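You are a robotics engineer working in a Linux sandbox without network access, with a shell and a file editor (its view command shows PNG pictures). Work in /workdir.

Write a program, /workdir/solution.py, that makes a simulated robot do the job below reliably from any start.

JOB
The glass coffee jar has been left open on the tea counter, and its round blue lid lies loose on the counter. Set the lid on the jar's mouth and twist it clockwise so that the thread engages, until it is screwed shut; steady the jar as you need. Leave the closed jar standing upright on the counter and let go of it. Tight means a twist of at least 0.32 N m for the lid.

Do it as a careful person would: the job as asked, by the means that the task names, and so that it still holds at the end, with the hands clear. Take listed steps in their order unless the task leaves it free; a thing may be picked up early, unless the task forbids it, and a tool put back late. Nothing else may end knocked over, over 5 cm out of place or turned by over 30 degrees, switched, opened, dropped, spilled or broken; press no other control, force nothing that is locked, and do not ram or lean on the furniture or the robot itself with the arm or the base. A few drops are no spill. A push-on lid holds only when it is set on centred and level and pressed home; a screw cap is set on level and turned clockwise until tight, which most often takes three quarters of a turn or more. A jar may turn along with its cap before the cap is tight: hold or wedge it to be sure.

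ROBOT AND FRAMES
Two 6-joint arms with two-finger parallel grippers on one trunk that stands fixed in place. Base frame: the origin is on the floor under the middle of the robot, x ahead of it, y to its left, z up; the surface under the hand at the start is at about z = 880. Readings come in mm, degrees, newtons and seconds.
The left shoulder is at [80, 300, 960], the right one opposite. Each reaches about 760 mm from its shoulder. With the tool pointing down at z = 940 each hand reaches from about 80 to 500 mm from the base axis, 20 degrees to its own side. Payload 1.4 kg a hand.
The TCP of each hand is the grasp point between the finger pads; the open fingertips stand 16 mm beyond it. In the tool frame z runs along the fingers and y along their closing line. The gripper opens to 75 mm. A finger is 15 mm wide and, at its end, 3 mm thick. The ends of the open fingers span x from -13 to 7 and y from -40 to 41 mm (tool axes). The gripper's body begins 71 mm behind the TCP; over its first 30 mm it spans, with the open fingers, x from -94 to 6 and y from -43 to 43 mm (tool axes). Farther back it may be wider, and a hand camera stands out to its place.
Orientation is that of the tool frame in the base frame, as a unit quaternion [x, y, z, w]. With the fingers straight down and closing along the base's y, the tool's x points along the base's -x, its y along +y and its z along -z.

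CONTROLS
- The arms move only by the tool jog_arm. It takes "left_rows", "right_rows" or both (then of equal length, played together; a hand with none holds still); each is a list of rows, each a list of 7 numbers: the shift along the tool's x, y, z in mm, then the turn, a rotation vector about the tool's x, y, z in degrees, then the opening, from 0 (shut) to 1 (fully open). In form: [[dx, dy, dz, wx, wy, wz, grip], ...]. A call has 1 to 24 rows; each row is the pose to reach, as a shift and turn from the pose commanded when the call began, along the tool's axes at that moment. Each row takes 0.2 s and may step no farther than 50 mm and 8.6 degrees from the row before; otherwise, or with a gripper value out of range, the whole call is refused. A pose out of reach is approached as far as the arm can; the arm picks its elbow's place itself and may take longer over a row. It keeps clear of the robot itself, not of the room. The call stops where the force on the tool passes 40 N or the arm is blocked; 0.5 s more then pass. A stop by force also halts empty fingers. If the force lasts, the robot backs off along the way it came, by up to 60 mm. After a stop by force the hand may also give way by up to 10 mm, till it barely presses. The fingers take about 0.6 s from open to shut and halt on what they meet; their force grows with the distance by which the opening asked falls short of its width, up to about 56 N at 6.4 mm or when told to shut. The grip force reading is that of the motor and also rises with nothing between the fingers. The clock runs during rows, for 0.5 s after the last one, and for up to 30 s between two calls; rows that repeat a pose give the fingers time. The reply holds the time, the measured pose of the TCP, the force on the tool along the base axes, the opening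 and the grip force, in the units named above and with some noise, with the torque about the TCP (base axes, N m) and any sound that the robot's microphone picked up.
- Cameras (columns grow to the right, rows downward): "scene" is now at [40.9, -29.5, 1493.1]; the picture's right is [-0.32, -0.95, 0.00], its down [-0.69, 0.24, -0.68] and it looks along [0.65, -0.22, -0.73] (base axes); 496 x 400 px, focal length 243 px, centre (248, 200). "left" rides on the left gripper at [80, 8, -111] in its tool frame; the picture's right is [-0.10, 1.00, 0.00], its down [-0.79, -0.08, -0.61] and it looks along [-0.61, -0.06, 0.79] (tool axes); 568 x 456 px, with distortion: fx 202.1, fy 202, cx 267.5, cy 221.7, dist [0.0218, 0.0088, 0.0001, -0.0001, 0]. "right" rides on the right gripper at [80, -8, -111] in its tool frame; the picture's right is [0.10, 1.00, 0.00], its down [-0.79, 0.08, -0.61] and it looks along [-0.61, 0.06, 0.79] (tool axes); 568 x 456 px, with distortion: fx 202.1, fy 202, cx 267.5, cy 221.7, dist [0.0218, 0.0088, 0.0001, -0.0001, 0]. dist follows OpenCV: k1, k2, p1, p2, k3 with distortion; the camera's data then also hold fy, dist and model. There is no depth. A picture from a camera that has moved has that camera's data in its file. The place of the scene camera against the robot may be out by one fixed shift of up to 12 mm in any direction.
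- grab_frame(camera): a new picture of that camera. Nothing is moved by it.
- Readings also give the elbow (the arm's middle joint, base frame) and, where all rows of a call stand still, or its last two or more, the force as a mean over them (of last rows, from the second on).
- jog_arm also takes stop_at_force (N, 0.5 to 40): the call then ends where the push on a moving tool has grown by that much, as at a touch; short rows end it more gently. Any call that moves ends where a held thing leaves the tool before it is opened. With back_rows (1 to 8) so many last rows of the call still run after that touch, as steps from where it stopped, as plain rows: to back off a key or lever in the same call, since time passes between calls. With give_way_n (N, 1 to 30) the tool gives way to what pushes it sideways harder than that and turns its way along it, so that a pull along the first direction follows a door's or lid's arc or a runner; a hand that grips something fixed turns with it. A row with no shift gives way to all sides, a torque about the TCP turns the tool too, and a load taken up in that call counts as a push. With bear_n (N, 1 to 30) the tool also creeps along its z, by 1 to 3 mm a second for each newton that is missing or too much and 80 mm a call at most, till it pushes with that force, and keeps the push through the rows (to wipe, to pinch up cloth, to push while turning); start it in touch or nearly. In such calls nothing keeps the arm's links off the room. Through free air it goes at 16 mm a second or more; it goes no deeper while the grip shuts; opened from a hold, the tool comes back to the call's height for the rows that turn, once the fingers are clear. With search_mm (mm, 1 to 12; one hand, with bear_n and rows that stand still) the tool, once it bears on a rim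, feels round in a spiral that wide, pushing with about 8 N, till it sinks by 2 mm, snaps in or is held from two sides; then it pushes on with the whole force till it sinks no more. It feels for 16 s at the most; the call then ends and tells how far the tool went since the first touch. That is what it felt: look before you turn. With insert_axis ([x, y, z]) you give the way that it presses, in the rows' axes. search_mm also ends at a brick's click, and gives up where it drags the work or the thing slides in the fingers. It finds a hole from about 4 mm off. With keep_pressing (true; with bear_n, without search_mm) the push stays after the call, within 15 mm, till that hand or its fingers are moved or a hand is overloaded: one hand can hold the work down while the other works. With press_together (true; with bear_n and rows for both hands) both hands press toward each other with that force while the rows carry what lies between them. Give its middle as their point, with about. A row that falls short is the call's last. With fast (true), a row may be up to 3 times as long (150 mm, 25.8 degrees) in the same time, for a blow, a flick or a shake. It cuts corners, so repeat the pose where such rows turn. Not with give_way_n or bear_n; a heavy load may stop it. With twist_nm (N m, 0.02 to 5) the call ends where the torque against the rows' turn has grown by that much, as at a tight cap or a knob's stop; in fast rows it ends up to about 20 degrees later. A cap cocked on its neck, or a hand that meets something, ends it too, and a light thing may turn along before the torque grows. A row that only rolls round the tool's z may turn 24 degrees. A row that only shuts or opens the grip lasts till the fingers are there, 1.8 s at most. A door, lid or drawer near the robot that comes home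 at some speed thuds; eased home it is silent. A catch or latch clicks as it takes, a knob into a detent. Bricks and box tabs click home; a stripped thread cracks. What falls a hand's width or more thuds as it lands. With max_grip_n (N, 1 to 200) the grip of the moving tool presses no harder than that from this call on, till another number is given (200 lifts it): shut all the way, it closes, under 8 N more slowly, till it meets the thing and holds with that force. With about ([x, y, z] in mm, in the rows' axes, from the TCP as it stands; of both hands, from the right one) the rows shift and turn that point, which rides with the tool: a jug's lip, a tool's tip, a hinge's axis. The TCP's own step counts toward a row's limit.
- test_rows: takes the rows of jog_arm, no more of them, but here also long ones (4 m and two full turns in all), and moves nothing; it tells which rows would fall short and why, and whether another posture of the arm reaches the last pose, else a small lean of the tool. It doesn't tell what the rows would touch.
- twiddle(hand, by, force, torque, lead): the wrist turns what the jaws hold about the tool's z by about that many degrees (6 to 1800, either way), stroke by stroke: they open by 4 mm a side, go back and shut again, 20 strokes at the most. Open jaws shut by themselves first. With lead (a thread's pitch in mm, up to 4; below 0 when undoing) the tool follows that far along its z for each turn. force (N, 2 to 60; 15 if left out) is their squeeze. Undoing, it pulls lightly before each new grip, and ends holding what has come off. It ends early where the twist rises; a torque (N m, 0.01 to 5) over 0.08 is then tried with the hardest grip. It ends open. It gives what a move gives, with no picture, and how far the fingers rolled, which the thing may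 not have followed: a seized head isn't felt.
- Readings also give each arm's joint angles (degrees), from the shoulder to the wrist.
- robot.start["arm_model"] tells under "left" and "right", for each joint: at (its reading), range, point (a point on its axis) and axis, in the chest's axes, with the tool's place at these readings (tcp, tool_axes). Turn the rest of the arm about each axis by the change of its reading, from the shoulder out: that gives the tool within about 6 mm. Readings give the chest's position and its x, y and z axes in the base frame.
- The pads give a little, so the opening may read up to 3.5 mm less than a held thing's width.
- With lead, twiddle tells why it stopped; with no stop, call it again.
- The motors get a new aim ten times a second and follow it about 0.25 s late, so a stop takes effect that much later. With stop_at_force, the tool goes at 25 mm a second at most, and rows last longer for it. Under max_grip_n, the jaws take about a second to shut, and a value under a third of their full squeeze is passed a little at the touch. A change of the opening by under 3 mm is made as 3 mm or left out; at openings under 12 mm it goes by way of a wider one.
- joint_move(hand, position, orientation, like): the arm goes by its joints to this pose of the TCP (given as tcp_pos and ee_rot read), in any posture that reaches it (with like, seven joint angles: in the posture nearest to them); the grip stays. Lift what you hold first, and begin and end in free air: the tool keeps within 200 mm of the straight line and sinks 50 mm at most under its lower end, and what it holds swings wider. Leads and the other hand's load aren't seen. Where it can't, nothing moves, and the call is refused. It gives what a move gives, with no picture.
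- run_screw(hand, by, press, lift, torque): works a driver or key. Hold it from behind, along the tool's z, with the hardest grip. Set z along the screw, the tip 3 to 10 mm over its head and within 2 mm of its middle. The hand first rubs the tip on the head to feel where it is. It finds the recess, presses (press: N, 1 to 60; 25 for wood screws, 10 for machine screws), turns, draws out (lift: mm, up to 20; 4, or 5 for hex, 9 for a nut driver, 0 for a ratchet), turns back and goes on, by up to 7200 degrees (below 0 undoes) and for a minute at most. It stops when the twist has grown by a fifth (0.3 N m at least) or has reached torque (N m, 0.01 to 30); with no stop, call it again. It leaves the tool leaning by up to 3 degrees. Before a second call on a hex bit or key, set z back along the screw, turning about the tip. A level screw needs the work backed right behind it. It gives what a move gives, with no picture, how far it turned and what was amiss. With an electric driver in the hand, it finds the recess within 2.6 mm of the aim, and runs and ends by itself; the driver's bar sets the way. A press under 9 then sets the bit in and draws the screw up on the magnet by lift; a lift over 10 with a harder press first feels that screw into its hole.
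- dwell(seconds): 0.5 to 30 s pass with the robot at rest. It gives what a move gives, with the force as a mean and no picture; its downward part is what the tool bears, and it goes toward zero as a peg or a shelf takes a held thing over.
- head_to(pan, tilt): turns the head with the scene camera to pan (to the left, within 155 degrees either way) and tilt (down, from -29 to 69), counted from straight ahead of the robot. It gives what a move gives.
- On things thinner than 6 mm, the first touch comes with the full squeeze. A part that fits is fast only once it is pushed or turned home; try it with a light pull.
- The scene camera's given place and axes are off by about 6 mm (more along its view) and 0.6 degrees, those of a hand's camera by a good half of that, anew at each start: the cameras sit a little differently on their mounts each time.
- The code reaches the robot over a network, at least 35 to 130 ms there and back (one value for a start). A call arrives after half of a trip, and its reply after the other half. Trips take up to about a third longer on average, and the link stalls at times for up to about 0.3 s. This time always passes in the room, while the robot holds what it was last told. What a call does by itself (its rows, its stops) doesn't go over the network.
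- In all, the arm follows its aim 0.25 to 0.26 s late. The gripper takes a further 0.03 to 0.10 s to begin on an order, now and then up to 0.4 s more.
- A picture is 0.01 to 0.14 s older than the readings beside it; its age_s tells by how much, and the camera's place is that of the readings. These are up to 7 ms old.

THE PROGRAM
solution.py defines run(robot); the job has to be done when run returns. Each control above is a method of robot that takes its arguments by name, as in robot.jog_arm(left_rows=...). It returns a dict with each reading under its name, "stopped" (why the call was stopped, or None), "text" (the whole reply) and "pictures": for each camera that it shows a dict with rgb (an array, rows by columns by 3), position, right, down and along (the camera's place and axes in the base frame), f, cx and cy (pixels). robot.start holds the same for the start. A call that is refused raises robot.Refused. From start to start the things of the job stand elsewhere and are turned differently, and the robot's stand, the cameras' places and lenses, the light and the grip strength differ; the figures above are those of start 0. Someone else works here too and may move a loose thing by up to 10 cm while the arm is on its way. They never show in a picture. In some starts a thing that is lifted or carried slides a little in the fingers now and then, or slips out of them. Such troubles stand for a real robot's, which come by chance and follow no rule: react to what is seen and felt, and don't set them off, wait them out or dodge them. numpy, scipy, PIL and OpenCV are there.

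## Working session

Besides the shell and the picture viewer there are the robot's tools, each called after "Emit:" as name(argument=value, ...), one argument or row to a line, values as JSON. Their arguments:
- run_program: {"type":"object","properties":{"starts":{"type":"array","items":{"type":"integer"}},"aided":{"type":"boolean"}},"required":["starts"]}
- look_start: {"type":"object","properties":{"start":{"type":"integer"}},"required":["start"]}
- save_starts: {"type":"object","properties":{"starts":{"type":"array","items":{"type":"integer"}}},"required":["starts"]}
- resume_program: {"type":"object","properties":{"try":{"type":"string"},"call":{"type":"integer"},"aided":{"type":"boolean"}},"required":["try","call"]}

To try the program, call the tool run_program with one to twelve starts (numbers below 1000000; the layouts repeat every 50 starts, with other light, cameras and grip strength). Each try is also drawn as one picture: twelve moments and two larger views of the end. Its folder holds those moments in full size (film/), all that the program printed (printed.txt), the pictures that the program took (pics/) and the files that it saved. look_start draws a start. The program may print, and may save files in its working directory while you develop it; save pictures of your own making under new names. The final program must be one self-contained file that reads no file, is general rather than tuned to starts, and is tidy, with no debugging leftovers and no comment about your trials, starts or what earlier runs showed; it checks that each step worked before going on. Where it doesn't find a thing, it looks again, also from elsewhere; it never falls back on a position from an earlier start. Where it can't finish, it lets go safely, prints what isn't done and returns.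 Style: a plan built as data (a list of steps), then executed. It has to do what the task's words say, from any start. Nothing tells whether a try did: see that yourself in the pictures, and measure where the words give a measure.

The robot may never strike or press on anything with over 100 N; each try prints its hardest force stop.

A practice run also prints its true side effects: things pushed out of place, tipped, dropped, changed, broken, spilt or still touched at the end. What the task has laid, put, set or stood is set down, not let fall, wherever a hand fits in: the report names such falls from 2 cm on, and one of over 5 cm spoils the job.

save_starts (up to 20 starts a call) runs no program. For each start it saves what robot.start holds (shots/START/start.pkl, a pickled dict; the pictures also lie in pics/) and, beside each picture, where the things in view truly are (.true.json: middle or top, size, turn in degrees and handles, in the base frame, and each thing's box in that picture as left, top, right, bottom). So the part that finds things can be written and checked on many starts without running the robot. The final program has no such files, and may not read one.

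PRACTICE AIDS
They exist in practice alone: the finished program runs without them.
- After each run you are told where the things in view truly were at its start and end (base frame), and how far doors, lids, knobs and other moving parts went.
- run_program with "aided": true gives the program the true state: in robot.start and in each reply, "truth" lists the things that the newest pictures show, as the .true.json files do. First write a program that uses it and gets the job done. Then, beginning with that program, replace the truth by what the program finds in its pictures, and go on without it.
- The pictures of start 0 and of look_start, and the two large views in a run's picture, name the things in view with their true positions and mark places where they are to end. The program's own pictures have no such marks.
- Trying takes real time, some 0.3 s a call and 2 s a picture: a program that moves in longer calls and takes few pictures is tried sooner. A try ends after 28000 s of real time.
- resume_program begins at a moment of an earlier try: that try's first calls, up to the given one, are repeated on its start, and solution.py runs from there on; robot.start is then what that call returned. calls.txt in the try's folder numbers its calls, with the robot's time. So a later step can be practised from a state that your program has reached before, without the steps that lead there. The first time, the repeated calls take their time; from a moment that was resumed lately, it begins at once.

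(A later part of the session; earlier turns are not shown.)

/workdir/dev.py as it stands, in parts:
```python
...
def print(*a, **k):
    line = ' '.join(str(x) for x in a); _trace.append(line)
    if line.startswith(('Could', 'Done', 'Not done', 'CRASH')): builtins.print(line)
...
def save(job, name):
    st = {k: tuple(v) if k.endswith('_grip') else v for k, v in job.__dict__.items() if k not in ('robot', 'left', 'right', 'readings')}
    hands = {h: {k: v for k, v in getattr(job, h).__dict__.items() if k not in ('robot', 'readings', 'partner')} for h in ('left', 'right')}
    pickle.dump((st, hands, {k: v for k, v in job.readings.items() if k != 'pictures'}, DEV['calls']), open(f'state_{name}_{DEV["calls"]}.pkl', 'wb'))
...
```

```bash
cd /workdir && md5sum solution.py solution_v7.py && wc -l solution.py && python -c "import ast;ast.parse(open('solution.py').read());print('ok')" && grep -nE "open\(|pickle|truth|imwrite|np\.load|np\.save" solution.py; ls; ls -d */045* 2>/dev/null
```

```text
72e1f4b5d85ae4269b8aab5cb1f235f3  solution.py
72e1f4b5d85ae4269b8aab5cb1f235f3  solution_v7.py
1055 solution.py
ok
cal.py
crop.py
dev.py
ed.py
kin.py
lay.py
lib.py
lib_v4.py
lst.py
mk.sh
mont.py
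my
p1.py
p1_v3.py
p1_v4.py
p1_v5.py
p1_v6.py
p2.py
p2_v3.py
p2_v4.py
p2_v5.py
p2_v6.py
p3.py
p3_old.py
p3_v2.py
p3_v3.py
p3_v4.py
p3_v5.py
p3_v6.py
p4.py
p4_old.py
p4_v2.py
p4_v3.py
p4_v4.py
p4_v5.py
p4_v6.py
pics
rect.py
runs
shots
showlog.py
slides.py
slips.py
solution.py
solution_v5.py
solution_v6.py
solution_v7.py
start0
summ.py
t1.py
t10.py
t11.py
t12.py
t13.py
t14.py
t15.py
t16.py
t17.py
t18.py
t19.py
t2.py
t20.py
t21.py
t3.py
t30.py
t31.py
t32.py
t33.py
t34.py
t35.py
t36.py
t4.py
t40.py
t41.py
t42.py
t43.py
t44.py
t45.py
t46.py
t47.py
t5.py
t6.py
t7.py
t8.py
t9.py
vis.py
x1.py
x10.py
x11.py
x12.py
x13.py
x2.py
x20.py
x21.py
x22.py
x23.py
x24.py
x25.py
x3.py
x4.py
x5.py
x6.py
x7.py
x8.py
x9.py
runs/045_start90
runs/045_start91
runs/045_start92
runs/045_start93
runs/045_start94
runs/045_start95
runs/045_start96
runs/045_start97
runs/045_start98
runs/045_start99
```

```bash
cd /workdir && ls runs/045_start90 runs/045_start90/film; for s in 90 91 92 93 94 95 96 97 98 99; do echo "== $s"; cat runs/045_start$s/printed.txt; done
```

```text
runs/045_start90:
calls.txt
film
film.png
pics
printed.txt
solution.py

runs/045_start90/film:
00_0s.png
01_16s.png
02_40s.png
03_58s.png
04_76s.png
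05_97s.png
06_125s.png
07_149s.png
08_186s.png
09_220s.png
10_260s.png
11_282s.png
== 90
Could not stand the jar between the hands: stopped in row 1 (right hand): the held thing left the tool; the commanded pose is now the measured one.
Done: the lid is screwed tight and the jar stands on the counter.
== 91
Could not put the jar back where it stood: stopped in row 5 (right hand): the held thing left the tool; the commanded pose is now the measured one.
Done: the lid is screwed tight and the jar stands on the counter.
== 92
Done: the lid is screwed tight and the jar stands on the counter.
== 93
Done: the lid is screwed tight and the jar stands on the counter.
== 94
Done: the lid is screwed tight and the jar stands on the counter.
== 95
Done: the lid is screwed tight and the jar stands on the counter.
== 96
Done: the lid is screwed tight and the jar stands on the counter.
== 97
Done: the lid is screwed tight and the jar stands on the counter.
== 98
Done: the lid is screwed tight and the jar stands on the counter.
== 99
Done: the lid is screwed tight and the jar stands on the counter.
```

```bash
cd /workdir && python -c "
from PIL import Image, ImageDraw
import glob
ims=[]
for s in range(90,100):
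    f=sorted(glob.glob(f'runs/045_start{s}/film/*.png'))[-1]
    im=Image.open(f).convert('RGB'); print(f,im.size)
    im=im.resize((480,int(480*im.size[1]/im.size[0])))
    ImageDraw.Draw(im).text((5,im.size[1]-15),str(s),fill=(255,0,0))
    ims.append(im)
w,h=ims[0].size
M=Image.new('RGB',(w*4,h*3))
for i,im in enumerate(ims): M.paste(im,((i%4)*w,(i//4)*h))
M.save('my/ends045.png')
"; md5sum runs/045_start9*/solution.py
```

```text
runs/045_start90/film/11_282s.png (640, 400)
runs/045_start91/film/11_215s.png (640, 400)
runs/045_start92/film/11_226s.png (640, 400)
runs/045_start93/film/11_229s.png (640, 400)
runs/045_start94/film/11_234s.png (640, 400)
runs/045_start95/film/11_237s.png (640, 400)
runs/045_start96/film/11_187s.png (640, 400)
runs/045_start97/film/11_232s.png (640, 400)
runs/045_start98/film/11_202s.png (640, 400)
runs/045_start99/film/11_183s.png (640, 400)
72e1f4b5d85ae4269b8aab5cb1f235f3  runs/045_start90/solution.py
72e1f4b5d85ae4269b8aab5cb1f235f3  runs/045_start91/solution.py
72e1f4b5d85ae4269b8aab5cb1f235f3  runs/045_start92/solution.py
72e1f4b5d85ae4269b8aab5cb1f235f3  runs/045_start93/solution.py
72e1f4b5d85ae4269b8aab5cb1f235f3  runs/045_start94/solution.py
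72e1f4b5d85ae4269b8aab5cb1f235f3  runs/045_start95/solution.py
72e1f4b5d85ae4269b8aab5cb1f235f3  runs/045_start96/solution.py
72e1f4b5d85ae4269b8aab5cb1f235f3  runs/045_start97/solution.py
72e1f4b5d85ae4269b8aab5cb1f235f3  runs/045_start98/solution.py
72e1f4b5d85ae4269b8aab5cb1f235f3  runs/045_start99/solution.py
```

View /workdir/runs/045_start91/film.png

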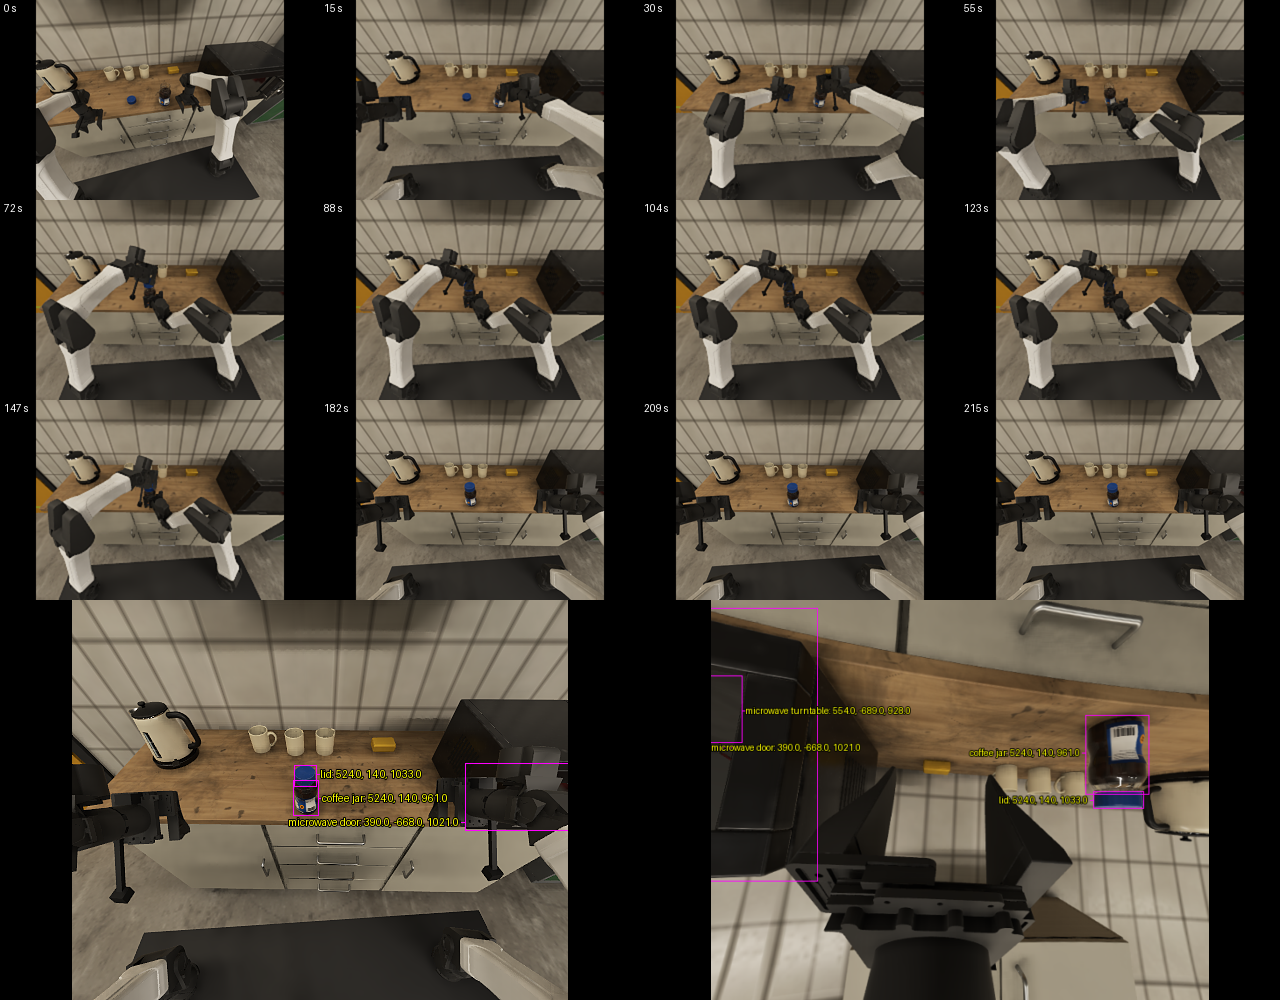

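View /workdir/my/ends045.png

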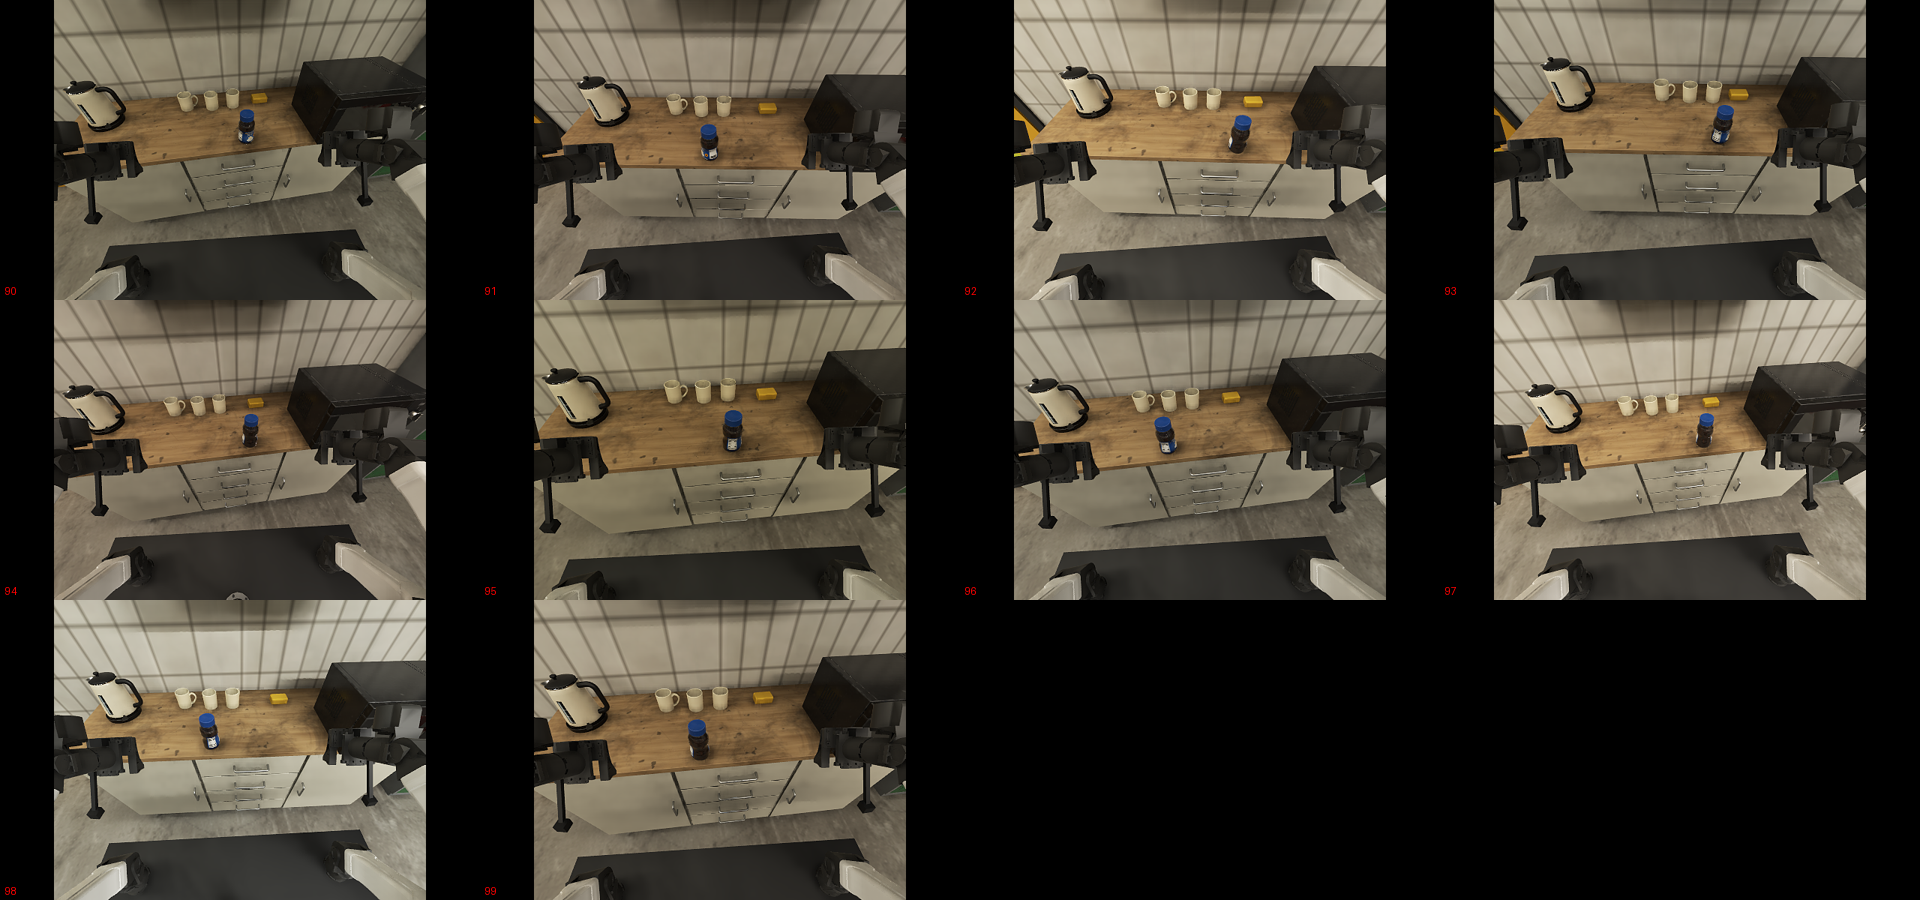

